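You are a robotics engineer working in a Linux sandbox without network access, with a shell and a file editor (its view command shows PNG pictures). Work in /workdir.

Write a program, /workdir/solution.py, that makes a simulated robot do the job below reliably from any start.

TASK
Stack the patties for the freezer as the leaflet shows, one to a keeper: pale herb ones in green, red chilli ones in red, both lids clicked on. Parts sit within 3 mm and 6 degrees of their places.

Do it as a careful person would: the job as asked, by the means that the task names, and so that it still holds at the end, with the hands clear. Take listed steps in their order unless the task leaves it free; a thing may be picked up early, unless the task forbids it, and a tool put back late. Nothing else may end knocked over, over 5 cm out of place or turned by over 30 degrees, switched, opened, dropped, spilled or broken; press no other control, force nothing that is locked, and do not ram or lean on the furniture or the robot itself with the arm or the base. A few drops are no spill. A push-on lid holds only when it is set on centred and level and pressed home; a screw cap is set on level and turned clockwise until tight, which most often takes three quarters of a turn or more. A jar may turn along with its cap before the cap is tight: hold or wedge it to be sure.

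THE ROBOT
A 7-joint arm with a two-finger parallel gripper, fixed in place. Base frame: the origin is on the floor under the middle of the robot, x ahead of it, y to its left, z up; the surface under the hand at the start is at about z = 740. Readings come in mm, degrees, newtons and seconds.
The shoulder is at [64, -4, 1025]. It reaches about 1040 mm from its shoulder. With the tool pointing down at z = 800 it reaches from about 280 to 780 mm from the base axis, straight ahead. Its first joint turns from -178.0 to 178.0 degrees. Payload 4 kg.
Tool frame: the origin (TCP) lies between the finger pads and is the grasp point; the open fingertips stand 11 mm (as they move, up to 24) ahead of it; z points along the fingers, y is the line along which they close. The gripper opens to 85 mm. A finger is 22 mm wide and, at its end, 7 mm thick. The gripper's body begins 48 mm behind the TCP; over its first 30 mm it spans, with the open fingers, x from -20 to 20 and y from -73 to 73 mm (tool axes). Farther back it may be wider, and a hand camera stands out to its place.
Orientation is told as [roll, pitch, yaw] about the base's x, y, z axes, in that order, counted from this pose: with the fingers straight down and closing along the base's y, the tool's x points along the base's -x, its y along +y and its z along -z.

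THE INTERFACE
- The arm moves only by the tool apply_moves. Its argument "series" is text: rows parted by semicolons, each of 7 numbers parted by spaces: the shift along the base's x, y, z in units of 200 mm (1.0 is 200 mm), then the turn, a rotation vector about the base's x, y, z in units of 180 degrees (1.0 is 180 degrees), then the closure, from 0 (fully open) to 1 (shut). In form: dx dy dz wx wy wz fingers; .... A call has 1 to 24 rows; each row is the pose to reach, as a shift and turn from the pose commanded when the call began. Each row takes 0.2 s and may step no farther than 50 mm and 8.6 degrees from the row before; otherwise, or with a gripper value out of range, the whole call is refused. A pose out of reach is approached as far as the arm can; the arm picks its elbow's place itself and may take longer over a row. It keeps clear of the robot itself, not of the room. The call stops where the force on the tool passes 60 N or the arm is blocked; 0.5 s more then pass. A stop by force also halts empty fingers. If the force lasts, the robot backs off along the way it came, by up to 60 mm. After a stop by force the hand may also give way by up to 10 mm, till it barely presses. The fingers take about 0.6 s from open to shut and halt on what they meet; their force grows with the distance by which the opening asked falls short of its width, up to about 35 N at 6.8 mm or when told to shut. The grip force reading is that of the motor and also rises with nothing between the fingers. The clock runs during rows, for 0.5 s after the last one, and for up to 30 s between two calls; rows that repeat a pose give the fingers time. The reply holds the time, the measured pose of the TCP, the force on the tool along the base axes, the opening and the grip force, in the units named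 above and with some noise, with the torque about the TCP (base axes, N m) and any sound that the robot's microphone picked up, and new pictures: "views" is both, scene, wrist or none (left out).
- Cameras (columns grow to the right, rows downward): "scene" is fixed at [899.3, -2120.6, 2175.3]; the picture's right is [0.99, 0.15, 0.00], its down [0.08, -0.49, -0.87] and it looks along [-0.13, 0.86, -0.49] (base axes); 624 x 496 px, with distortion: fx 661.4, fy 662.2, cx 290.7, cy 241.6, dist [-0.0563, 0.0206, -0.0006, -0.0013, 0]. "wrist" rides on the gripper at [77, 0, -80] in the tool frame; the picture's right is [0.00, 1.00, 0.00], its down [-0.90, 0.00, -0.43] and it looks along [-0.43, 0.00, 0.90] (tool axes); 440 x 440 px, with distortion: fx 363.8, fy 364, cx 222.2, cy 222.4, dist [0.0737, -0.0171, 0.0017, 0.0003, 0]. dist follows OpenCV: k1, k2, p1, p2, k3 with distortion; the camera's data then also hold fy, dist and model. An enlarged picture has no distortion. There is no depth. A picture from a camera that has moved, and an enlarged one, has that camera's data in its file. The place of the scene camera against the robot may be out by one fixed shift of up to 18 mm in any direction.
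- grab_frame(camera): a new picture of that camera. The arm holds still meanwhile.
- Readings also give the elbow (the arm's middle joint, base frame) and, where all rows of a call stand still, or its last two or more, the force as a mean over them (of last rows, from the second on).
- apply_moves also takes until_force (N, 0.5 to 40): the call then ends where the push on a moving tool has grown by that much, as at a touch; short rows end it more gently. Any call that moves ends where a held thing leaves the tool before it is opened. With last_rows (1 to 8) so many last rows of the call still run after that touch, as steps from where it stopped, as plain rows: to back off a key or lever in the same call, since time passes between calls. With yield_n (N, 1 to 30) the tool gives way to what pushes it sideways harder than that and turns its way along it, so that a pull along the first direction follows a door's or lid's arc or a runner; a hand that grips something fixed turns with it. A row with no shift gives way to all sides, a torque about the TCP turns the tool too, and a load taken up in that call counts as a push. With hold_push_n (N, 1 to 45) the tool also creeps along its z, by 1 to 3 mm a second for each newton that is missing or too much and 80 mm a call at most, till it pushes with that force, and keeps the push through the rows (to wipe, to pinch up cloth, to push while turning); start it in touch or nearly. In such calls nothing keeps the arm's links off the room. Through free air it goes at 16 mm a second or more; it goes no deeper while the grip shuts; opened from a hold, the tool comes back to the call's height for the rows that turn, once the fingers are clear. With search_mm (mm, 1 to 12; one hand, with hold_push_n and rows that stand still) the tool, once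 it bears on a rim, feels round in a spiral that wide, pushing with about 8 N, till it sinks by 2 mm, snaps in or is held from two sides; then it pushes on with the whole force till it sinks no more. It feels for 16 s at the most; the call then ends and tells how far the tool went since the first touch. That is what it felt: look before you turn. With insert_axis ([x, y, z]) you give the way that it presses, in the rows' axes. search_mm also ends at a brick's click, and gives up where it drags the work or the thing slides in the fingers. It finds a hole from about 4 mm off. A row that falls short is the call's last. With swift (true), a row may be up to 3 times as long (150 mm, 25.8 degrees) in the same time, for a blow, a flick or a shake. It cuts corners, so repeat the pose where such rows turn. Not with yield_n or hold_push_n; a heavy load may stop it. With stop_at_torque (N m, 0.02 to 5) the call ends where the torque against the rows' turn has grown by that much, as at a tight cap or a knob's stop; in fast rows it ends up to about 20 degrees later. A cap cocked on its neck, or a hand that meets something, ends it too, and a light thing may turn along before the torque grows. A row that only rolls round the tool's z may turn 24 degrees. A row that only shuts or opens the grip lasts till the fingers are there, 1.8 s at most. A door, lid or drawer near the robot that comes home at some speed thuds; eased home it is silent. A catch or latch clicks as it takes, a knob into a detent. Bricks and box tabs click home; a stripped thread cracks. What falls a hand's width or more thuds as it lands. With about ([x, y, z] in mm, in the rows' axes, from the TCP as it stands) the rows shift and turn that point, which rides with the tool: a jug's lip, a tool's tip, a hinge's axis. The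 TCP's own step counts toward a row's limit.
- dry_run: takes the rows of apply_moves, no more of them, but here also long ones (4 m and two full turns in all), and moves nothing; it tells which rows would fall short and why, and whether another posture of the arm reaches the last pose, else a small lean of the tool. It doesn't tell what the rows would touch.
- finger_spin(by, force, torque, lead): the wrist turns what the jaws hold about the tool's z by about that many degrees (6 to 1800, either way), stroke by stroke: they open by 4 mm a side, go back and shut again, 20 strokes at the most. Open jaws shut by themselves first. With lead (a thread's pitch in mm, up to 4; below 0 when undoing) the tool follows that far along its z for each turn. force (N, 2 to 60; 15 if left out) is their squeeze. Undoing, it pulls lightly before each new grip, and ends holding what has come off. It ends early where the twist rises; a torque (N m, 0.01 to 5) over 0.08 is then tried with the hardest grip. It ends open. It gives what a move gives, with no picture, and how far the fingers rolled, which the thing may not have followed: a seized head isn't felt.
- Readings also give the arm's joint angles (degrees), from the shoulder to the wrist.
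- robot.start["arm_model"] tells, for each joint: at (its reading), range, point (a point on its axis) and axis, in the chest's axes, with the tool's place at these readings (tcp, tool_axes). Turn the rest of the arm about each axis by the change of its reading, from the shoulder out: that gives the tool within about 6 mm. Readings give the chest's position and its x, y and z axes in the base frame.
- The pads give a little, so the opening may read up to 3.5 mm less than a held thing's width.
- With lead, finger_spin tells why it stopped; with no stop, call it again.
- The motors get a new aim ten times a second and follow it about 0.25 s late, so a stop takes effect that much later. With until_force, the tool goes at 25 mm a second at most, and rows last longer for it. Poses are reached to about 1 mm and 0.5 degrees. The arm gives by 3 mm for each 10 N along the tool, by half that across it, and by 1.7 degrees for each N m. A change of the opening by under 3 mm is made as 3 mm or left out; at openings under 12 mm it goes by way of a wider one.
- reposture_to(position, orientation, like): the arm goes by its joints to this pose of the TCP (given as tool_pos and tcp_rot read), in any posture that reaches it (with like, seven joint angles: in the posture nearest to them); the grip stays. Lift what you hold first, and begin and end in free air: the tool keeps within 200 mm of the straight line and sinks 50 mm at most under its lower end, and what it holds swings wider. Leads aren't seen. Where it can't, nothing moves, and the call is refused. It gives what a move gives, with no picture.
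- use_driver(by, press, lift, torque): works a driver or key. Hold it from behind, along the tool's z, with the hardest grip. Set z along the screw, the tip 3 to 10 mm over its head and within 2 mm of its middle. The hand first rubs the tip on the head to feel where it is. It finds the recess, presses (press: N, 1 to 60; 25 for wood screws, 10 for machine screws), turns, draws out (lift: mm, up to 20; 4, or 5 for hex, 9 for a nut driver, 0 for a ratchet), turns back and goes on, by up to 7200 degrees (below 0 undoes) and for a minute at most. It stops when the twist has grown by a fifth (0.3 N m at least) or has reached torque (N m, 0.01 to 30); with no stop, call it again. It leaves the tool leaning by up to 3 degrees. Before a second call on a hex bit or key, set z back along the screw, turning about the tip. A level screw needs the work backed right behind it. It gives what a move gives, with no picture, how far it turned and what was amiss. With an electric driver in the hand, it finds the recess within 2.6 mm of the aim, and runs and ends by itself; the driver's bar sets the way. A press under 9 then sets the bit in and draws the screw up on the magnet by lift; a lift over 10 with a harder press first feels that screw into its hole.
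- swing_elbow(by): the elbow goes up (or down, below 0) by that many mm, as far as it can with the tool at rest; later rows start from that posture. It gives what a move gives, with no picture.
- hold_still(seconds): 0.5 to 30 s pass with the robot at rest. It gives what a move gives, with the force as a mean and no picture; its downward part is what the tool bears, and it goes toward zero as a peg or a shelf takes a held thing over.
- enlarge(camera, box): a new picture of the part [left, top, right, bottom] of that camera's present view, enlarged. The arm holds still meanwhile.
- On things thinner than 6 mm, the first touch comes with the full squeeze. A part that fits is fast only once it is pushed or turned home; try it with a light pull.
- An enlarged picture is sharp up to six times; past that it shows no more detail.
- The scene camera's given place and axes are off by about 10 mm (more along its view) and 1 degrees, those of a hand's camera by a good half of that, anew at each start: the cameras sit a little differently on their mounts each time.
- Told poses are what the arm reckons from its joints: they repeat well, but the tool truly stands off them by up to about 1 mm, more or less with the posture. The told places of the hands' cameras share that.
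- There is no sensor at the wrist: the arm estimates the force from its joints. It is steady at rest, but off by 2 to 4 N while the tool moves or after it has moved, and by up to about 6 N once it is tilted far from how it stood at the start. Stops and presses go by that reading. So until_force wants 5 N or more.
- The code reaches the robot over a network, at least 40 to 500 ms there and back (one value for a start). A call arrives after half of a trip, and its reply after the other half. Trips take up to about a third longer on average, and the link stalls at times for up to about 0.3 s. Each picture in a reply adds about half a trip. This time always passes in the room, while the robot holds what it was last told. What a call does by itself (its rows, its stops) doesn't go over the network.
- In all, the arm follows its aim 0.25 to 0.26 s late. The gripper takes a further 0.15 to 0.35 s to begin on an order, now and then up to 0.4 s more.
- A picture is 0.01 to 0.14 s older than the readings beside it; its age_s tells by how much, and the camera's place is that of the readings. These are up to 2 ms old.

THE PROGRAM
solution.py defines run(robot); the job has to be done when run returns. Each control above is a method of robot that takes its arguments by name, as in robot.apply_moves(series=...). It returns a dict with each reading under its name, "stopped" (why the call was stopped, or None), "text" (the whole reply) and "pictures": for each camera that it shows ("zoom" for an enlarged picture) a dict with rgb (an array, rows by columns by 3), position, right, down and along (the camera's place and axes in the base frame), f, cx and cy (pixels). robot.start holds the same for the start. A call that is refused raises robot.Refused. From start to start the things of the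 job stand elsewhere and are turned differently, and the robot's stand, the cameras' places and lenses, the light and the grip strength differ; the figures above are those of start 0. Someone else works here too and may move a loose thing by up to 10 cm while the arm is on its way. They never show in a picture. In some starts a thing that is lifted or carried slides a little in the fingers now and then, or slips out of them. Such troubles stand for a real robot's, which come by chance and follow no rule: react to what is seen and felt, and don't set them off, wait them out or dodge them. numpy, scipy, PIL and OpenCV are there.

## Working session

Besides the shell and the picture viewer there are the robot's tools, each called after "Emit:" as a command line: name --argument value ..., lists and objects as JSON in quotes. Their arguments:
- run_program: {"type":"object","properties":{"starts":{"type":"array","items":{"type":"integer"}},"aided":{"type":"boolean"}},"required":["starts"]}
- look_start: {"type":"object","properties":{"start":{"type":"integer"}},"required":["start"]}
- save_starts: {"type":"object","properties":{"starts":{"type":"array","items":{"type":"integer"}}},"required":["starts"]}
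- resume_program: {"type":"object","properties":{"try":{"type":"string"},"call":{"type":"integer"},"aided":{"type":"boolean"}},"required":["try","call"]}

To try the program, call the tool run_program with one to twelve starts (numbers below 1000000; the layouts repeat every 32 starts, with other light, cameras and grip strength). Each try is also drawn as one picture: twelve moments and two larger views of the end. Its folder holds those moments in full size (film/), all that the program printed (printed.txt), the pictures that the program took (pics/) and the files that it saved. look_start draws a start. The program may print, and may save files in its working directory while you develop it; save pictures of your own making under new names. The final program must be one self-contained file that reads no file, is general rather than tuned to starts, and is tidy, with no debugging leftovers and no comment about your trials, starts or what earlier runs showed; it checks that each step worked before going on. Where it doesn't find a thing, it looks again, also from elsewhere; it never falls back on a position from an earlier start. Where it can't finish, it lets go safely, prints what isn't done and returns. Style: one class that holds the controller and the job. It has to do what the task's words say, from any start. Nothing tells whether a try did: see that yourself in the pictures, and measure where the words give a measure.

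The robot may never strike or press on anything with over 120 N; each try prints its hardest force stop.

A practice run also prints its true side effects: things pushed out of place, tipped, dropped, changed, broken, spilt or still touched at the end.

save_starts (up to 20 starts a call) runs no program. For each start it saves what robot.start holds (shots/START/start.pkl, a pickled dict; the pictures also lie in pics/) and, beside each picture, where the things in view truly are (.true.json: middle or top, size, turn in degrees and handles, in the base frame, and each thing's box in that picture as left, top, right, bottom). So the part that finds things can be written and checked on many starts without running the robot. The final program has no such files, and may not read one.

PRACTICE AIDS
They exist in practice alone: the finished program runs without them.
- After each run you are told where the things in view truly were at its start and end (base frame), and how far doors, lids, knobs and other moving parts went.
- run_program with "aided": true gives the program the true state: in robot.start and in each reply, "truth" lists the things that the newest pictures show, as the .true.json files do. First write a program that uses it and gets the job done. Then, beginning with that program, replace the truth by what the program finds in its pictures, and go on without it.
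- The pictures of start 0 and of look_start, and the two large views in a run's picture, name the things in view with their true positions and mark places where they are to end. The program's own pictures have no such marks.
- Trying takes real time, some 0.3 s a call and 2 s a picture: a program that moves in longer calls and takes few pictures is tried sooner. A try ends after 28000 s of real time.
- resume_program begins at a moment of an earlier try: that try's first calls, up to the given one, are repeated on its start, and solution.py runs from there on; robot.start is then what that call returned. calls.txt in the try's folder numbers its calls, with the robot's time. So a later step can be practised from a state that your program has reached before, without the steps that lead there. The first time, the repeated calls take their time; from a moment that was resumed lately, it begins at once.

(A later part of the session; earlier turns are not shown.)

```bash
cd /workdir && ls && ls dev && wc -l src/*.py && cat src/a_vision.py
```

```text
dev
pics
runs
shots
solution.py
src
start0
a.png
a_vision_v1.py
b.png
b_robot_v1.py
base.py
build.sh
collect.py
common.py
data.py
drops.py
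fix10.pkl
load.py
mix.py
mkdrop.sh
new_fit.py
pp.py
s.png
sheet.py
sum.sh
surv.py
t1.py
t10.py
t11.py
t12.py
t13.py
t14.py
t15.py
t15r.py
t16.py
t16r.py
t17.py
t18.py
t19.py
t2.py
t20.py
t21.py
t22.py
t23.py
t24.py
t3.py
t4.py
t5.py
t6.py
t7.py
t8.py
t9.py
trace.py
vis.py
w.png
  430 src/a_vision.py
  734 src/b_robot.py
 1164 total
"""Stack patties in keepers on the holder, three to a colour, and click both lids on.

Everything is found with the wrist camera. Lengths are in mm and angles in degrees.
A round thing's pose is the middle of its top face (top) and the direction of its axis.
"""
from types import SimpleNamespace as Record

import cv2
import numpy as np
from scipy.ndimage import gaussian_filter1d, map_coordinates, maximum_filter, maximum_filter1d, uniform_filter1d
from scipy.optimize import least_squares
from scipy.spatial.transform import Rotation, Slerp

UP = np.array([0.0, 0.0, 1.0])
TABLE = 740.0
TABLE_RGB = np.array([84.0, 62.0, 44.0])  # pictures are balanced so that the table looks like this
COLOURS = ("green", "red")


def solid(radius, height, edges, blocks=(), hollow=(0, 0), rough=0.3, match=0.75):
    """A round shape. blocks: its cylinders (radius, from depth, to depth), less the hollow (radius, depth);
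    edges: the circles (radius, depth) that show in a picture; rough: how far they stray from circles;
    match: the share of them that a picture from close by has to bear out.
    """
    return Record(radius=radius, height=height, edges=edges, blocks=blocks, hollow=hollow, rough=rough, match=match)


SHAPES = {
    "ring": solid(31, 6, [(31, 0), (27, 0), (31, 6), (27, 6)], [(31, 0, 6)], (27, 9)),
    "rim": solid(30, 0, [(30, 0), (27, 0.6)], match=0.68),
    "keeper": solid(30, 36, [(30, 0), (27, 0.6), (30, 29.7), (26.5, 36)], [(30, 0, 29.7), (26.5, 29.7, 36)], (27, 26.5)),
    "lid": solid(30, 24, [(9, 0), (11, 2), (30, 14.5), (30, 17.5), (26.5, 24)],
                 [(11, 2, 14.5), (30, 14.5, 17.5), (26.5, 17.5, 24)], match=0.78),
    "patty": solid(25.5, 19, [(23, 2), (24.6, 7), (24.6, 12), (23, 17)], [(23, 2, 17), (24.6, 7, 12)], rough=1.0, match=0.8),
    "plate": solid(95, 13, [(95, 0)], rough=1.2, match=0.98),
}
HOLDER = Record(length=210.0, width=105.0, top=TABLE + 12, ring_gap=110.0, ring_offset=6.5)
RING_TOP = HOLDER.top + SHAPES["ring"].height
LEAFLET = Record(width=420.0, depth=190.0, height=265.0)

# How far a fit may shift (mm) and turn (degrees) a thing along and about x, y and z.
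ON_SURFACE = (8, 8, 0, 0, 0, 0)
ANY_POSE = (8, 8, 8, 20, 20, 20)


def unit(vector):
    return vector / np.linalg.norm(vector, axis=-1, keepdims=True)


def direction(angle):
    angle = np.radians(angle)
    return np.stack([np.cos(angle), np.sin(angle), 0 * angle], -1)


def apart(a, b):
    """Distance in the horizontal plane."""
    return np.linalg.norm(np.asarray(a)[..., :2] - np.asarray(b)[..., :2], axis=-1)


def slant(axis):
    return np.degrees(np.arccos(np.clip(axis[2], -1, 1)))


def upright(axis):
    """The shortest turn that takes the vertical to axis."""
    hinge = np.cross(UP, axis) + [1e-9, 0, 0]
    return Rotation.from_rotvec(unit(hinge) * slant(axis), degrees=True)


def cylinder(top, axis, radius, height):
    circle = upright(axis).apply(radius * direction(np.arange(0, 360, 20)))
    return np.concatenate([top + circle, top + circle - axis * height])


def middle(thing):
    return thing.top - thing.axis * SHAPES[thing.kind].height / 2


# ---------------------------------------------------------------- pictures

def make_view(picture, mount, gains, fingers):
    """A picture with its camera; mount corrects the camera's told pose, fingers hide a part."""
    told = Rotation.from_matrix(np.array([picture[k] for k in ("right", "down", "along")]).T)
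    view = Record(told=told, told_origin=np.array(picture["position"], float),
                  focal=np.array([picture["f"], picture.get("fy", picture["f"])]),
                  centre=np.array([picture["cx"], picture["cy"]]),
                  distortion=picture.get("dist", np.zeros(5)), raw=picture["rgb"], fingers=fingers)
    develop(view, mount, gains)
    return view


def camera_pose(view, mount):
    return (view.told_origin + view.told.apply(mount[:3]),
            (view.told * Rotation.from_rotvec(mount[3:6], degrees=True)).as_matrix())


def develop(view, mount, gains):
    view.origin, view.axes = camera_pose(view, mount)
    view.rgb = cv2.GaussianBlur(view.raw.astype(np.float32), (0, 0), 0.7) * np.float32(gains)
    for finger in view.fingers:
        hide(view, finger)


def hide(view, points):
    """Blank the part of the picture that the hull of these points covers."""
    pixels = project(view, points, field=2.5)
    pixels = pixels[np.isfinite(pixels[:, 0])]
    if len(pixels) > 2:
        mask = np.zeros(view.rgb.shape[:2], np.uint8)
        cv2.fillConvexPoly(mask, cv2.convexHull(pixels.astype(np.int32)), 1)
        view.rgb[mask > 0] = np.nan


def project(view, points, field=1.0):
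    local = (points - view.origin) @ view.axes
    depth = np.where(local[..., 2] > 1, local[..., 2], np.nan)
    x, y = local[..., 0] / depth, local[..., 1] / depth
    k1, k2, p1, p2, k3 = view.distortion
    r = np.where(x * x + y * y < field, x * x + y * y, np.nan)
    scale = 1 + r * (k1 + r * (k2 + r * k3))
    return view.centre + view.focal * np.stack([x * scale + 2 * p1 * x * y + p2 * (r + 2 * x * x),
                                                y * scale + 2 * p2 * x * y + p1 * (r + 2 * y * y)], -1)


def sample(view, image, points):
    """The image's values at these places; nan where they are out of sight."""
    pixels = np.nan_to_num(project(view, points), nan=-9)
    return map_coordinates(image, [pixels[..., 1], pixels[..., 0]], order=1, cval=np.nan)


def contrast(kind, colour):
    """Weights for red, green and blue that make such a thing brighter than what lies round it."""
    if kind in ("plate", "leaflet"):
        return np.float32([0, 0.5, 0.5])
    if colour == "red":
        return np.float32([1, -0.5, -0.5])
    return np.float32([1, 0, -1] if kind == "patty" else [-0.5, 1, -0.5])


def tinted(rgb, kind, colour):
    """Which of these pixels have the colour of such a thing."""
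    r, g, b = np.log(np.moveaxis(rgb, -1, 0) + 6)
    meaty = g - b > 0.27 * (r - g) + 0.04
    if kind == "patty":
        return meaty & (r > 4.3) & (r - g > 0.53) if colour == "red" else meaty & (r > 4.85) & (abs(r - g - 0.36) < 0.17)
    if colour == "green":
        return r - g < -0.08
    return r - g > 0.25 if kind == "ring" else ~meaty & (r - g > 0.33)


def colours_at(view, points):
    """The colours at these places; nan where they are out of sight."""
    pixels = np.nan_to_num(project(view, points), nan=-9).astype(np.float32)
    return cv2.remap(view.rgb, pixels, None, cv2.INTER_LINEAR, borderValue=(np.nan,) * 3)


def tint_share(view, kind, colour, top, axis=UP):
    """How much of what shows of a thing in this pose has the thing's colour."""
    shape = SHAPES[kind]
    depth, radii = {"ring": (0, [28.9]), "rim": (0, [28.5]), "lid": (16, [8, 16, 24])}.get(kind, (shape.height / 2, [6, 12, 18]))
    spokes = upright(axis).apply(direction(np.arange(0, 360, 15)))
    colours = colours_at(view, top - depth * axis + np.multiply.outer(radii, spokes))
    return tinted(colours, kind, colour).sum() / max(np.isfinite(colours[..., 0]).sum(), 1)


# ---------------------------------------------------------------- fitting shapes to pictures

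def contour(kind, top, axis, eye):
    """Points on those edges of a thing that show from eye, and the directions across them."""
    shape, frame = SHAPES[kind], upright(axis)
    eye = frame.inv().apply(eye - top)
    points, tangents = [], []
    for radius, depth in shape.edges:
        angles = np.linspace(0, 360, int(min(2.4 * radius, 90)), endpoint=False)
        points.append(radius * direction(angles) - depth * UP)
        tangents.append(direction(angles + 90))
    for radius, start, end in shape.blocks:
        for side in (-1, 1) if np.hypot(*eye[:2]) > radius else ():
            angle = np.degrees(np.arctan2(eye[1], eye[0]) + side * np.arccos(radius / np.hypot(*eye[:2])))
            depths = np.arange(start + 3, end - 3, 4.0)
            points.append(radius * direction(angle) - np.outer(depths, UP))
            tangents.append(np.tile(UP, (len(depths), 1)))
    points, tangents = np.concatenate(points), np.concatenate(tangents)
    rays = unit(eye - points)
    behind = -30 if kind == "patty" else 1  # a patty is rounded: only its silhouette shows
    along = points[:, None] + rays[:, None] * np.arange(behind, 60, 1.5)[:, None]
    r, depth = np.hypot(along[..., 0], along[..., 1]), -along[..., 2]
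    filled = np.zeros(r.shape, bool)
    for radius, start, end in shape.blocks:
        filled |= (r < radius - 0.05) & (start < depth) & (depth < end)
    shown = ~(filled & ((r > shape.hollow[0] + 0.05) | (depth > shape.hollow[1]))).any(1)
    across = unit(np.cross(tangents, rays))
    across *= np.sign((across * (points + shape.height / 2 * UP)).sum(1, keepdims=True))
    return top + frame.apply(points[shown]), frame.apply(across[shown])


def edge_table(view, kind, colour, points, across, offsets):
    """How much of an edge there is at these offsets across each point: from 0 to 1, or nan if out of sight."""
    pixel = np.linalg.norm(view.origin - points.mean(0)) / view.focal[0] / (offsets[1] - offsets[0])
    colours = colours_at(view, points[:, None] + across[:, None] * offsets[:, None])
    step, around = max(round(pixel), 1), 2 * int(2.5 * pixel + 1) + 1
    change = np.roll(colours, step, 1) - np.roll(colours, -step, 1)
    if kind in ("patty", "plate"):
        change = np.maximum(change @ contrast(kind, colour), 0)
    else:
        change = np.linalg.norm(change, axis=2)
    change[:, :step] = change[:, -step:] = 0
    peak = maximum_filter1d(np.nan_to_num(change), around, axis=1)
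    sharpness = 1 - uniform_filter1d(np.nan_to_num(change), 2 * around + 1, axis=1) / (peak + 0.01)
    return (change / (peak + (8 if kind == "patty" else 3))) ** 2 * np.clip(2.5 * sharpness, 0, 1)


def fit(views, kind, colour, top, axis=UP, freedom=ON_SURFACE, frame=np.eye(3), rounds=5):
    """The pose near the given one in which a thing's edges lie best on the edges in the pictures.

    freedom counts along the columns of frame. Of the result, seen is the share of the thing's edges
    that is in sight, and match the share of these that the pictures bear out.
    """
    rough, chance = SHAPES[kind].rough, np.random.default_rng(0)
    freedom, moved = np.array(freedom) + 1e-6, np.zeros(6)
    for scale in 0.5 ** np.arange(rounds):
        contours = [contour(kind, top, axis, view.origin) for view in views]
        points, across = (np.concatenate(part) for part in zip(*contours))
        slopes = np.c_[across @ frame, np.radians(np.cross(points - top, across) @ frame)]
        moves = chance.uniform(-1, 1, (1200, 6)) * np.clip(scale * np.array([6, 6, 6, 12, 12, 12]), scale * freedom, freedom)
        moves[0] = 0
        shifts = moves @ slopes.T
        span = 2.5 * shifts.std()
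        offsets = np.linspace(-span - 3, span + 3, 81)
        spacing = offsets[1] - offsets[0]
        table = np.concatenate([edge_table(view, kind, colour, *edges, offsets) for view, edges in zip(views, contours)])
        merit = gaussian_filter1d(np.nan_to_num(table, nan=0.15), max(0.1 * span, 0.5 * rough) / spacing, axis=1)
        scores = merit[np.arange(len(merit)), np.rint(shifts / spacing + 40).astype(int).clip(0, 80)].mean(1)
        ranking = np.argsort(0.02 * (((moved + moves) / freedom) ** 2).sum(1) - scores)
        move = moves[ranking[:1 if scale > 0.3 else 6]].mean(0)
        moved += move
        top, axis = top + frame @ move[:3], Rotation.from_rotvec(frame @ move[3:], degrees=True).apply(axis)
    distance = np.linalg.norm(views[0].origin - top)
    near = np.where(abs(offsets - (slopes @ move)[:, None]) < rough + 0.5 * distance / views[0].focal[0], table, 0)
    seen, borne_out = np.isfinite(near).all(1), near.max(1) > 0.35
    return Record(kind=kind, colour=colour, top=top, axis=axis, distance=distance, score=scores[ranking[0]],
                  seen=seen.mean(), match=borne_out.sum() / max(seen.sum(), 1), ray=(top - views[0].origin) @ views[0].axes)


def candidates(view, kind, colour, height, centre, reach):
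    """Places near centre where the picture resembles such a thing with its top at this height."""
    shape, cell = SHAPES[kind], 4.0 if kind == "plate" else 1.5
    hollow = kind in ("ring", "rim", "keeper")
    radius, depth = (28.6, 0) if hollow else max(shape.edges)
    steps = np.arange(-reach - radius - 10, reach + radius + 10, cell)
    grid = np.stack(np.meshgrid(centre[0] + steps, centre[1] + steps, [height - depth]), -1)[:, :, 0]
    plan = sample(view, view.rgb @ contrast(kind, colour), grid)
    rows, columns = np.gradient(plan)
    scale = np.hypot(rows, columns) + 4
    rows, columns = (np.nan_to_num(part / scale).astype(np.float32) for part in (rows, columns))
    count = int((radius + 8) / cell)
    y, x = np.mgrid[-count:count + 1, -count:count + 1] * cell
    r = np.hypot(x, y) + 1e-6
    if hollow:
        ring = np.exp(-((r - radius - 1.8) / 1.5) ** 2) - np.exp(-((r - radius + 1.8) / 1.5) ** 2)
    else:
        ring = np.exp(-((r - radius) / (2 * cell)) ** 2)
    ring /= abs(ring).sum()
    vote = -cv2.filter2D(columns, -1, ring * x / r) - cv2.filter2D(rows, -1, ring * y / r)
    peaks = (vote == maximum_filter(vote, count | 1)) & (vote > 0.07) & (apart(grid, centre) < reach)
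    return [np.array([*place[:2], height]) for place in grid[peaks][np.argsort(-vote[peaks])][:8]]


def convincing(thing):
    return (thing.seen > (0.45 if thing.kind in ("plate", "rim") else 0.6)
            and thing.match > SHAPES[thing.kind].match - thing.distance / 4000)


def in_full_view(view, thing):
    shape = SHAPES[thing.kind]
    outline = cylinder(thing.top + 5 * thing.axis, thing.axis, shape.radius + 5, shape.height + 5)
    return np.isfinite(sample(view, view.rgb[..., 0], outline)).mean() > 0.9


def find(view, kind, colour, centre, reach, support):
    """Upright things of one sort near centre; support tells how high the surface is at a place."""
    shape, found = SHAPES[kind], []
    for place in candidates(view, kind, colour, support(centre) + shape.height, centre, reach):
        rise = support(place) + shape.height - place[2]
        place = place + (place - view.origin) * rise / (place[2] - view.origin[2])
        if kind == "plate" or tint_share(view, kind, colour, place) > 0.6:
            found.append(fit([view], kind, colour, place))
    return [thing for thing in found if convincing(thing)]


def likeliest(things):
    """Of things that claim the same place, the one that fits best; a keeper fits a lid's shape fairly well too."""
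    kept = []
    for thing in sorted(things, key=lambda thing: 0.08 * (thing.kind == "lid") - thing.score):
        if all(np.linalg.norm(middle(thing) - middle(other)) > 35 for other in kept):
            kept.append(thing)
    return kept


def tint_mask(view, kind, colour):
    """An image that is near 1 where the picture has the colour of such a thing."""
    return cv2.GaussianBlur(np.float32(tinted(view.rgb, kind, colour)), (0, 0), 1.5)


def patches(view, kind, colour):
    """Places on the table where a patch of about the size of such a thing has its colour."""
    grid = view.origin * [1, 1, 0] + np.moveaxis(np.mgrid[-400:400:4, -400:400:4, :1], 0, -1)[:, :, 0] + (TABLE + 15) * UP
    plan = np.nan_to_num(sample(view, tint_mask(view, kind, colour), grid))
    near, wide = cv2.blur(plan, (9, 9)), cv2.blur(plan, (35, 35))
    merit = cv2.GaussianBlur(plan, (0, 0), 5)
    return list(grid[(merit == maximum_filter(merit, 15)) & (near > 0.45) & (wide < 0.4)])


def poses_near(views, kind, colour, spot, skyline):
    """Well-fitting poses, however tilted, of such a thing within some 11 cm of spot; the best come first."""
    shape, chance = SHAPES[kind], np.random.default_rng(0)
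    masks = [tint_mask(view, kind, colour) for view in views]

    def covered(points):
        shares = np.array([sample(view, mask, points) for view, mask in zip(views, masks)])
        return np.where(np.isfinite(shares).sum(0) > 1, np.nan_to_num(shares, nan=1).min(0), 0)

    middles = np.mgrid[-110:111:4, -110:111:4, 8:150:4].reshape(3, -1).T + [spot[0], spot[1], TABLE]
    middles = middles[covered(middles) > 0.6]
    middles = chance.permutation(middles[middles[:, 2] > skyline(middles) + 3])[:1200]
    if not len(middles):
        return []
    axes = np.array([UP * np.cos(np.radians(tilt)) + direction(angle) * np.sin(np.radians(tilt))
                     for tilt in range(0, 181, 18)
                     for angle in np.linspace(0, 360, 1 + int(17 * np.sin(np.radians(tilt))), endpoint=False)])
    hull = np.concatenate([0.9 * (radius * direction(np.arange(0, 360, 30)) + (shape.height / 2 - depth) * UP)
                           for radius, *depths in shape.blocks for depth in depths])
    merit = np.array([covered(middles[:, None] + upright(axis).apply(hull)).mean(1) for axis in axes])
    fits = []
    for index in np.argsort(-merit.max(1))[:70]:
        top = middles[merit[index].argmax()] + axes[index] * shape.height / 2
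        fits.append(fit(views, kind, colour, top, axes[index], ANY_POSE, rounds=3))
    fits = [fit(views, kind, colour, middle(thing) + way * thing.axis * shape.height / 2, way * thing.axis, ANY_POSE)
            for thing in sorted(fits, key=lambda thing: -thing.score)[:8] for way in (1, -1)]
    for thing in fits:
        if kind == "patty" and thing.axis[2] < 0:
            thing.top, thing.axis = 2 * middle(thing) - thing.top, -thing.axis
    return sorted((thing for thing in fits if convincing(thing) and middle(thing)[2] > skyline(middle(thing))),
                  key=lambda thing: -thing.score)


# ---------------------------------------------------------------- the leaflet and the camera's mount

def leaflet_face(leaflet):
    """Points on the leaflet's board; foot is the middle of its lower edge, facing points to its back."""
    side = direction(leaflet.facing + 90) * LEAFLET.width
    rise = direction(leaflet.facing) * LEAFLET.depth + UP * LEAFLET.height
    return leaflet.foot + np.mgrid[-0.5:0.5:25j, 0:1:20j].reshape(2, -1).T @ np.array([side, rise])


def find_leaflet(views):
    """The pose at which the lower and side edges of a pale, leaning board fit the pictures best."""
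    along, up = np.linspace(-0.48, 0.48, 13), np.linspace(0.03, 0.6, 6)
    border = np.r_[np.c_[along, 0 * along], np.c_[0 * up - 0.5, up], np.c_[0 * up + 0.5, up]]
    outward = np.r_[[(0, -1)] * 13, [(-1, 0)] * 6, [(1, 0)] * 6] / np.array([LEAFLET.width, 325.0])
    images = [view.rgb @ contrast("leaflet", None) for view in views]

    def merit(poses, gap):
        foot = np.c_[poses[:, :2], np.full(len(poses), TABLE)][:, None]
        side = LEAFLET.width * direction(poses[:, 2] + 90)[:, None]
        rise = (LEAFLET.depth * direction(poses[:, 2]) + LEAFLET.height * UP)[:, None]
        total, count = 0, 0
        for view, image in zip(views, images):
            inner, outer = (sample(view, image, foot + side * at[:, :1] + rise * at[:, 1:])
                            for at in (border - gap * outward, border + gap * outward))
            contrast = np.minimum(inner, 130) - outer - np.maximum(outer - 80, 0)
            total, count = total + np.nan_to_num(contrast), count + np.isfinite(contrast)
        return (total / np.maximum(count, 1)).mean(1)

    poses = np.array([(*(reach * direction(bearing))[:2], bearing + turn) for reach in range(450, 1100, 20)
                      for bearing in np.arange(-90, 100, 1200 / reach) for turn in range(-42, 43, 6)])
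    for gap, step in ((16, None), (8, (5, 5, 1.5)), (4, (2, 2, 0.5))):
        if step:
            poses = best + np.mgrid[-4:5, -4:5, -4:5].reshape(3, -1).T * step
        scores = merit(poses, gap)
        best = poses[scores.argmax()]
    return Record(foot=np.array([*best[:2], TABLE]), facing=best[2], score=scores.max())


def find_rings(view, centre, reach, doubt):
    """The holder's two rings, if both are in sight; their apparent height may be out by doubt."""
    rings = []
    for colour in COLOURS:
        fits = [fit([view], "ring", colour, place, freedom=(8, 8, 10, 0, 0, 0))
                for height in RING_TOP + np.arange(-doubt, doubt + 1, 14)
                for place in candidates(view, "ring", colour, height, centre, reach)[:4]]
        rings.append([ring for ring in fits if convincing(ring)
                      and tint_share(view, "ring", colour, ring.top) - tint_share(view, "keeper", colour, ring.top) > 0.5])
    pairs = [(green, red) for green in rings[0] for red in rings[1]
             if abs(apart(green.top, red.top) - HOLDER.ring_gap) < 6]
    return max(pairs, key=lambda pair: pair[0].match + pair[1].match, default=())


def solve_mount(sightings, gains):
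    """The camera's mounting error that makes all sightings (view, ring) of the two rings agree.

    Also gives the rings' middles and the mean misfit.
    """
    def misfit(x):
        centres, errors = x[7:].reshape(2, 2), []
        for (view, ring), ray in zip(sightings, rays):
            origin, axes = camera_pose(view, x)
            ray = axes @ ray
            place = origin + ray * (RING_TOP + x[6] - origin[2]) / ray[2]
            errors.append((place[:2] - centres[COLOURS.index(ring.colour)]) * 1000 / ring.distance)
        return np.concatenate([x[:7] / [8, 8, 15, 0.6, 0.6, 0.6, 0.4], [(apart(*centres) - HOLDER.ring_gap) / 0.1]] + errors)

    for _ in range(2):
        rays = [ring.ray for _, ring in sightings]
        centres = [np.mean([ring.top[:2] for _, ring in sightings if ring.colour == c], 0) for c in COLOURS]
        result = least_squares(misfit, np.r_[np.zeros(7), np.ravel(centres)], loss="soft_l1")
        mount, centres = result.x[:6], np.c_[result.x[7:].reshape(2, 2), [RING_TOP] * 2]
        for view, _ in sightings:
            develop(view, mount, gains)
        sightings = [(view, fit([view], "ring", ring.colour, centres[COLOURS.index(ring.colour)], freedom=(4, 4, 0, 0, 0, 0)))
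                     for view, ring in sightings]
    return mount, centres, np.mean(abs(result.fun[8:]))


def white_balance(views):
    """Gains that give the brown table, which fills most of these views, its standard colour."""
    pixels = np.concatenate([view.raw[:290:4, ::4].reshape(-1, 3) for view in views]).astype(float)
    red, green = pixels[:, 0], pixels[:, 1]
    pixels = pixels[(red > 1.08 * green) & (red < 2 * green) & (green < np.percentile(green, 65))]
    return TABLE_RGB / np.median(pixels, 0)
```

```bash
cd /workdir && sed -n 1,400p src/b_robot.py
```

```text
# ---------------------------------------------------------------- the hand and the arm

SHOULDER = np.array([60.0, 0.0, 1025.0])
HAND_LENGTH = 312.0  # from the wrist to the TCP
DOWNWARD = Rotation.from_matrix(np.diag([-1.0, 1.0, -1.0]))  # the tool's axes at zero roll, pitch and yaw
SURVEY_HEIGHT = 1120.0
STATIONS = ([(400, angle) for angle in range(-45, 91, 45)] + [(540, angle) for angle in range(66, -90, -22)]
            + [(670, angle) for angle in range(-77, 100, 22)])  # radius and bearing, to look for the holder from
TURNS = (0, 17, -17, 34, -34, 51, -51, 68, -68, 85, -85)  # of the hand about the vertical, from facing outward
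LEANS = (-30, 68)  # the least and the most that the hand leans when it turns a thing over
OVERTURNED = 45  # a thing that slants more is stood up before it is used

# opening: to go round the thing; width: between the pads; depth: how far down they hold it.
GRIPS = {
    "keeper": Record(opening=74.0, width=60.0, depth=20.0, squeeze=55.0),
    "patty": Record(opening=63.0, width=50.0, depth=10.5, squeeze=49.4),
    "lid": Record(opening=42.0, width=21.0, depth=13.0, squeeze=0.0),
}
NESTING = 6.0  # how deep a keeper's foot or a lid's plug goes into the rim below
PATTY_DEPTH = 8.0  # how far a patty's top lies under its keeper's rim
STEPS = ("keeper", "patty") * 3 + ("lid",)


def bearing(place):
    return np.degrees(np.arctan2(place[1], place[0] - SHOULDER[0]))


def polar(radius, angle, height):
    return SHOULDER * [1, 1, 0] + radius * direction(angle) + height * UP


def spin(angle):
    return Rotation.from_euler("z", angle, degrees=True)


def attitude(heading, lean=0.0):
    """The tool's axes with the camera on the side of heading and the fingers leaning that way."""
    return spin(heading + 180) * Rotation.from_euler("y", lean, degrees=True) * DOWNWARD


def reachable(position, axes):
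    wrist = position - axes.apply([0, 0, HAND_LENGTH])
    return 275 < np.linalg.norm(wrist - SHOULDER) < 712 and apart(wrist, SHOULDER) > 190


def fingertip(opening):
    """How far the fingertips stand ahead of the TCP."""
    return np.interp(opening, [20, 40, 50, 60, 70, 85], [24, 22.4, 20.8, 19, 16.2, 11])


def finger_points(opening, spare=0.0):
    """Points on the two fingers, in the tool's frame."""
    section = np.array([(0, 0), (7, 0), (0, -18), (9, -18), (0, -37), (15, -37), (0, -55), (28, -55)])
    return [np.array([(x, side * (opening / 2 + y), fingertip(opening) + z + spare)
                      for x in (-11 - spare, 0, 11 + spare) for y, z in section]) for side in (-1, 1)]


def hand_points(opening):
    """Points on the fingers, the gripper's body, the camera and the wrist, in the tool's frame."""
    body = np.mgrid[-20:20:2j, -73:73:9j, -48:-48:1j].reshape(3, -1).T
    camera = np.mgrid[40:105:4j, -28:28:3j, -52:-52:1j].reshape(3, -1).T
    wrist = [48 * direction(np.arange(0, 360, 30)) - UP * back for back in (78, 130, 190, 250, 310)]
    return np.concatenate(finger_points(opening) + [body, camera] + wrist)


def grip_for(thing):
    """A lid is taken by its knob, but by its edge, like a keeper, when it lies overturned."""
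    return GRIPS["keeper" if thing.kind == "lid" and slant(thing.axis) > OVERTURNED else thing.kind]


def grasp_pose(thing, turn, lean):
    """The tool's pose for taking a thing with the hand turned and leaning so."""
    grip, axes = grip_for(thing), attitude(bearing(thing.top) + turn, lean)
    if slant(thing.axis) > OVERTURNED:
        _, start, end = max(SHAPES[thing.kind].blocks)
        return thing.top - thing.axis * (start + end) / 2 - axes.apply([0, 0, fingertip(grip.width) - 9]), axes
    slope = axes.inv().apply(thing.axis)[0]
    depth = grip.depth - (0 if thing.kind == "patty" else (11 - 7 * abs(slope)) * abs(slope))
    return thing.top - thing.axis * depth - axes.apply([-7 * slope, 0, fingertip(grip.width)]), axes


def best_lean(axis):
    """The hand's lean that brings an axis, given in the tool's frame, nearest to upright; also the slant left."""
    return min((slant(attitude(0, lean).apply(axis)), lean) for lean in range(LEANS[0], LEANS[1] + 1, 2))[::-1]


def name(kind, colour):
    return f"{'herb' if colour == 'green' else 'chilli'} patty" if kind == "patty" else f"{colour} {kind}"


class PattyStacker:
    """The robot's controller and the job. A step that goes wrong raises RuntimeError."""

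    def __init__(self, robot):
        self.robot = robot
        self.reply = robot.start
        self.opening = 85.0
        self.mount = np.zeros(6)
        self.gains = np.ones(3)
        self.leaflet = None
        self.stacks = {}  # by colour: the middle of the uppermost rim
        self.done = {colour: 0 for colour in COLOURS}
        self.plates = []
        self.things = []  # loose keepers, patties and lids
        self.spots = []  # places that are known to be on the table
        self.mishap = None  # where the hand was when something last went wrong
        self.held = None  # the thing in the hand, its pose in the tool's frame
        self.snapped = False  # whether the lid last taken has been heard to click

    # ------------------------------------------------------------ moving

    @property
    def position(self):
        return np.array(self.reply["tool_pos"], float)

    @property
    def axes(self):
        return Rotation.from_euler("xyz", self.reply["tcp_rot"], degrees=True) * DOWNWARD

    def send(self, rows, **options):
        """One call; each row is a shift and a turn from the pose last commanded."""
        series = ";".join(" ".join(f"{value:.6f}" for value in (*shift / 200, *turn / 180, 1 - self.opening / 85))
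                          for shift, turn in rows)
        self.reply = self.robot.apply_moves(series=series, **options)
        self.snapped |= "snap" in self.reply["text"]
        stopped = self.reply["stopped"]
        if stopped and "left the tool" in stopped:
            if self.held:
                self.held = None
                raise RuntimeError("it slipped out of the fingers")
        elif stopped and "until_force" not in options:
            raise RuntimeError(f"the arm stopped: {stopped}")

    def follow(self, poses, look=False):
        """Move through these poses, more gently with a load; with look, end with a picture."""
        stride, swing = (30, 6) if self.held else (45, 8)
        steps = [(self.position, self.axes)]
        for position, axes in poses:
            start, start_axes = steps[-1]
            turn = (axes * start_axes.inv()).as_rotvec(degrees=True)
            count = int(max(np.linalg.norm(position - start) / stride, np.linalg.norm(turn) / swing)) + 1
            steps += [(start + (position - start) * share, Rotation.from_rotvec(turn * share, degrees=True) * start_axes)
                      for share in np.arange(1, count + 1) / count]
        steps = steps[1:] + steps[-1:] * (2 if look else 1)
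        while steps:
            batch, steps = steps[:18], steps[18:]
            self.send([(position - self.position, (axes * self.axes.inv()).as_rotvec(degrees=True))
                       for position, axes in batch], **({"views": "wrist"} if look and not steps else {}))
            if np.linalg.norm(batch[-1][0] - self.position) > 4:
                raise RuntimeError("the arm fell short of its aim")
        return self.view() if look else None

    def go(self, position, axes=None, look=False):
        return self.follow([(position, self.axes if axes is None else axes)], look)

    def rise(self, height, look=False):
        """Go straight up, as far as the arm reaches."""
        while height > 5 and not reachable(self.position + height * UP, self.axes):
            height -= 5
        return self.go(self.position + height * UP, look=look)

    def feel_down(self, depth, stride=4.0, force=7):
        """Go down by depth or until something is touched; tells whether it was."""
        count = int(max(depth, 0) / stride) + 1
        self.send([(-UP * depth * row / count, np.zeros(3)) for row in range(1, count + 1)], until_force=force)
        return bool(self.reply["stopped"])

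    def set_fingers(self, opening):
        self.opening = opening
        self.send([(np.zeros(3), np.zeros(3))])

    def travel(self, position, axes, look=False):
        """Go there round the robot's column, no higher than it takes to clear what is on the table."""
        start, shares = self.position, np.linspace(0, 1, 25)
        angles = np.linspace(bearing(start), bearing(position), len(shares))
        ends = Rotation.concatenate([spin(-angles[0]) * self.axes, spin(-angles[-1]) * axes])
        turns = [np.degrees(np.arctan2(side[0], -side[1])) for side in ends.apply([0, 1, 0])]
        leaning = Slerp([0, 1], Rotation.concatenate([spin(-turn) * end for turn, end in zip(turns, ends)]))
        attitudes = [spin(angle) * leaning(share) for angle, share in zip(angles + np.interp(shares, [0, 1], turns), shares)]
        radii = np.linspace(apart(start, SHOULDER), apart(position, SHOULDER), len(shares))
        routes = []
        for detour in (0, 50, 100, 160, 230):
            bend = detour * np.minimum(1, 1.3 * np.sin(np.pi * shares))
            path = np.array([polar(*place) for place in
                             zip(radii - bend, angles, np.linspace(start[2], position[2], len(shares)))])
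            lacking = [max(0, 10 - self.clearance(place, turn, 12, floor=TABLE + 36)) for place, turn in zip(path, attitudes)]
            needed = path[:, 2] + lacking
            path[:, 2] = (needed[None] - 0.5 * np.maximum(apart(path[:, None], path[None]) - 30, 0)).max(1)
            blocked = sum(not reachable(place, turn) for place, turn in zip(path, attitudes))
            over = self.held and any(apart(path, rim).min() < 55 for colour, rim in self.stacks.items() if colour != self.held.colour)
            routes.append((300 * blocked + 60 * bool(over) + path[:, 2].max() + 0.1 * detour, path))
        path = min(routes, key=lambda route: route[0])[1]
        poses = [(path[0], attitudes[0])]
        for pose in zip(path[1:-1], attitudes[1:-1]):
            if np.linalg.norm(pose[0] - poses[-1][0]) > 20 or (pose[1] * poses[-1][1].inv()).magnitude() > 0.08:
                poses.append(pose)
        return self.follow(poses + [(path[-1], axes), (position, axes)], look)

    # ------------------------------------------------------------ what stands where

    def on_holder(self, points, margin):
        if not self.stacks:
            return np.zeros(np.shape(points)[:-1], bool)
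        green, red = (self.stacks[colour] * [1, 1, 0] for colour in COLOURS)
        along, offset = unit(red - green), points - (green + red) / 2
        return ((abs(offset @ along) < HOLDER.length / 2 + margin)
                & (abs(offset @ np.cross(UP, along) + HOLDER.ring_offset) < HOLDER.width / 2 + margin))

    def support(self, place):
        """The height of the surface on which a thing there stands."""
        for plate in self.plates:
            if apart(place, plate.top) < SHAPES["plate"].radius:
                return TABLE + np.interp(apart(place, plate.top), [50, 90], [5, 11])
        return HOLDER.top if self.on_holder(place, 0) else TABLE

    def skyline(self, points, margin, ignore=None):
        """For each point, the height of the tallest thing within margin of it."""
        heights = [np.where(self.on_holder(points, margin), HOLDER.top, TABLE)]
        for plate in self.plates:
            distance = apart(points, plate.top)
            heights.append((TABLE + np.interp(distance + margin, [72, 93], [5, 13]))
                           * (distance < SHAPES["plate"].radius + margin))
        for colour, rim in self.stacks.items():
            lid = SHAPES["lid"].height - NESTING if self.done[colour] == len(STEPS) else 0
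            heights.append((rim[2] + lid) * (apart(points, rim) < SHAPES["ring"].radius + margin))
        for thing in self.things:
            if thing is not ignore:
                shape, tilt = SHAPES[thing.kind], np.hypot(*thing.axis[:2])
                highest = middle(thing)[2] + shape.height / 2 * abs(thing.axis[2]) + shape.radius * tilt
                heights.append(highest * (apart(points, middle(thing)) < shape.radius + 5 * tilt + margin))
        if self.leaflet:
            offset, room = points - self.leaflet.foot, margin + 15
            back = offset @ direction(self.leaflet.facing) + room
            over = abs(offset @ direction(self.leaflet.facing + 90)) < LEAFLET.width / 2 + room
            heights.append((TABLE + LEAFLET.height * np.clip(back / LEAFLET.depth, 0, 1))
                           * (over & (back < LEAFLET.depth + 2 * room)))
        return np.max(heights, 0)

    def clearance(self, position, axes, margin, opening=None, ignore=None, loaded=True, floor=TABLE):
        """The least gap under the hand and its load in this pose."""
        points = hand_points(opening or max(self.opening, self.reply["grip_width"]))
        if self.held and loaded:
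            shape = SHAPES[self.held.kind]
            points = np.concatenate([points, cylinder(self.held.top, self.held.axis, shape.radius, shape.height)])
        points = position + axes.apply(points)
        return (points[:, 2] - np.maximum(self.skyline(points, margin, ignore), floor)).min()

    # ------------------------------------------------------------ looking

    def view(self):
        fingers = [self.position + self.axes.apply(finger) for finger in finger_points(self.reply["grip_width"], 1)]
        return make_view(self.reply["pictures"]["wrist"], self.mount, self.gains, fingers)

    def look(self):
        return self.go(self.position, look=True)

    def look_at(self, target, distance, turn=0, lean=20, aside=0.0):
        """A picture with target a little above its middle, or aside, and at about this distance."""
        sight = unit(np.array([-0.33, aside, 0.94]))
        for further in range(0, 200, 40):
            for outward in range(0, 41, 8):
                tip = Rotation.from_rotvec(direction(bearing(target) - 90) * outward, degrees=True)
                for share in (1, 0.5, 0):
                    axes = tip * attitude(bearing(target) + turn, lean * share)
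                    position = target - axes.apply(sight * (distance + further) + [77, 0, -80])
                    if reachable(position, axes) and self.clearance(position, axes, 15) > 15:
                        return self.travel(position, axes, look=True)
        raise RuntimeError("there is no place to look from")

    def look_down(self, radius, angle):
        return self.go(polar(radius, angle, SURVEY_HEIGHT), attitude(angle, 29), look=True)

    def observe(self, view):
        """Bring the lists of plates and loose things up to date from one picture."""
        hide(view, leaflet_face(self.leaflet))
        for colour, rim in self.stacks.items():
            if self.done[colour]:
                hide(view, cylinder(rim, UP, 32, rim[2] - HOLDER.top))
        drop = view.origin[2] - TABLE
        centre, reach = view.origin + view.axes[:, 2] * drop / -view.axes[2, 2], 0.85 * drop
        for plate in find(view, "plate", None, centre, reach, lambda place: TABLE):
            twins = [other for other in self.plates if apart(other.top, plate.top) < 150]
            if not twins or plate.seen > twins[0].seen or apart(plate.top, twins[0].top) > 12:
                self.plates = [other for other in self.plates if apart(other.top, plate.top) >= 150] + [plate]
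        known = [thing for thing in self.things if not in_full_view(view, thing) or self.still_there(view, thing)]
        seen = [thing for kind in GRIPS for colour in COLOURS for thing in find(view, kind, colour, centre, reach, self.support)
                if apart(thing.top, self.stacks[colour]) < 650 and not self.on_holder(thing.top, 10)]
        self.things = likeliest(known + [thing for thing in likeliest(seen) if thing.seen > 0.8])

    def still_there(self, view, thing):
        """Measure a listed thing anew; tells whether it is there."""
        now = fit([view], thing.kind, thing.colour, thing.top, thing.axis, (4, 4, 0, 0, 0, 0))
        if min(now.seen, now.match) < 0.62 or tint_share(view, thing.kind, thing.colour, now.top, now.axis) < 0.3:
            return False
        thing.top = now.top
        return True

    def loose(self, kind, colour):
        return [thing for thing in self.things if (thing.kind, thing.colour) == (kind, colour)]

    def forget(self, thing):
        self.things = [other for other in self.things if other is not thing]

    def survey(self):
        """Find the holder and the leaflet, calibrate the camera on the rings, and list the things."""
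        self.rise(SURVEY_HEIGHT - self.position[2])
        self.reply = self.robot.reposture_to(
            position=polar(400, 0, SURVEY_HEIGHT).tolist(), like=[0, 10, 0, 80, 0, 90, 0],
            orientation=(attitude(0) * DOWNWARD.inv()).as_euler("xyz", degrees=True).tolist())
        self.set_fingers(85)
        views, sightings = [], []
        for radius, angle in STATIONS:
            if sightings and radius > 400:
                break
            view = self.look_down(radius, angle)
            views.append(view)
            sightings += [(view, ring) for ring in find_rings(view, polar(radius + 100, angle, 0), 350, 14)]
        if not sightings:
            raise RuntimeError("the holder was not found")
        self.mount, rings, _ = solve_mount(sightings, self.gains)
        holder = rings.mean(0)
        views += [self.look_down(620, bearing(holder) + turn) for turn in (32, 0, -32)]
        self.gains = white_balance(views[-3:])
        for view in views:
            develop(view, self.mount, self.gains)
        self.leaflet = find_leaflet(views)
        sightings += [(view, ring) for view in views[-3:] for ring in find_rings(view, holder, 150, 0)]
        self.calibrate(holder, sightings)
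        for view in views:
            develop(view, self.mount, self.gains)
        self.leaflet = find_leaflet(views)
        for view in views + views:
            self.observe(view)
        places = [thing.top * [1, 1, 0] + TABLE * UP for thing in self.things]
        self.spots = [(one + other) / 2 for index, one in enumerate(places) for other in places[index:]]

    def calibrate(self, holder, sightings):
        for _ in range(3):
            for turn, lean, distance, aside in ((-70, 10, 300, 0.15), (0, 5, 230, 0), (70, 10, 300, -0.15), (20, 25, 240, 0)):
                view = self.look_at(holder, distance, turn, lean, aside)
                sightings += [(view, ring) for ring in find_rings(view, holder, 180, 14)]
            if len(sightings) < 6:
                continue
            mount, rings, misfit = solve_mount(sightings, self.gains)
            if misfit < 2.5:
                self.mount, self.stacks = mount, dict(zip(COLOURS, rings))
                return
            holder, sightings = np.mean([ring.top for _, ring in sightings[-2:]], 0), []
        raise RuntimeError("the pictures of the holder do not agree")

    def examine(self, spot, kind, colour):
        """Look at a spot from three sides for such a thing lying in any pose, and list it."""
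        spot = np.array([*spot[:2], self.skyline(spot, 20) + 10])
        views = [self.look_at(spot, 270, turn, lean) for turn, lean in ((-70, 0), (0, 40), (70, 0))]
        found = poses_near(views, kind, colour, spot, lambda points: self.skyline(points, -8))
        self.things = likeliest(self.things + found[:1])

    def search(self, kind, colour):
        """Look round until such a thing is listed; after a mishap, until all that are still to be stacked are."""
        wanted = 1 if self.mishap is None else STEPS[self.done[colour]:].count(kind)
        places = [polar(radius, bearing(self.stacks[colour]) + turn, TABLE)
                  for radius in (400, 720, 560, 840) for turn in (0, 25, -25, 50, -50)]
        examined = []
        if self.mishap is not None:
            places = sorted(places + [self.mishap * [1, 1, 0] + TABLE * UP], key=lambda place: apart(place, self.mishap))
        for place in places:
            if len(self.loose(kind, colour)) >= wanted:
                break
            view = self.look_at(place, 400)
            self.observe(view)
            for thing in self.things:
                hide(view, cylinder(thing.top, thing.axis, SHAPES[thing.kind].radius + 2, SHAPES[thing.kind].height))
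            spots = [spot for spot in patches(view, kind, colour)
                     if apart(spot, self.stacks[colour]) < 650 and not self.on_holder(spot, 0)]
            if self.mishap is not None:
                spots = sorted(spots + [self.mishap], key=lambda spot: apart(spot, self.mishap))
            for spot in spots:
                if len(self.loose(kind, colour)) < wanted and all(apart(spot, other) > 60 for other in examined):
                    examined.append(spot)
                    self.examine(spot, kind, colour)
        self.mishap = None
        if not self.loose(kind, colour):
            raise RuntimeError(f"no {name(kind, colour)} was found")

    # ------------------------------------------------------------ picking up

    def plan_grasp(self, thing):
        """The turn and lean of the hand that leave most room and suit where the thing is to go."""
        rim, overturned, options = self.stacks[thing.colour], slant(thing.axis) > OVERTURNED, []
        for turn in range(-150, 151, 10) if slant(thing.axis) > 8 else TURNS:
            if abs(thing.axis @ direction(bearing(thing.top) + turn + 90)) > 0.14:
                continue
            for lean in range(LEANS[0], 61, 6) if slant(thing.axis) > 8 else range(0, 43, 6):
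                position, axes = grasp_pose(thing, turn, lean)
                righted, left = best_lean(axes.inv().apply(thing.axis))
                if overturned:
                    cost = 3 * left + abs(lean) / 3 + abs(righted) / 3
                elif -3 < righted < 43 and (apart(rim, SHOULDER) < 600 or reachable(rim + 85 * UP, attitude(bearing(rim), righted))):
```

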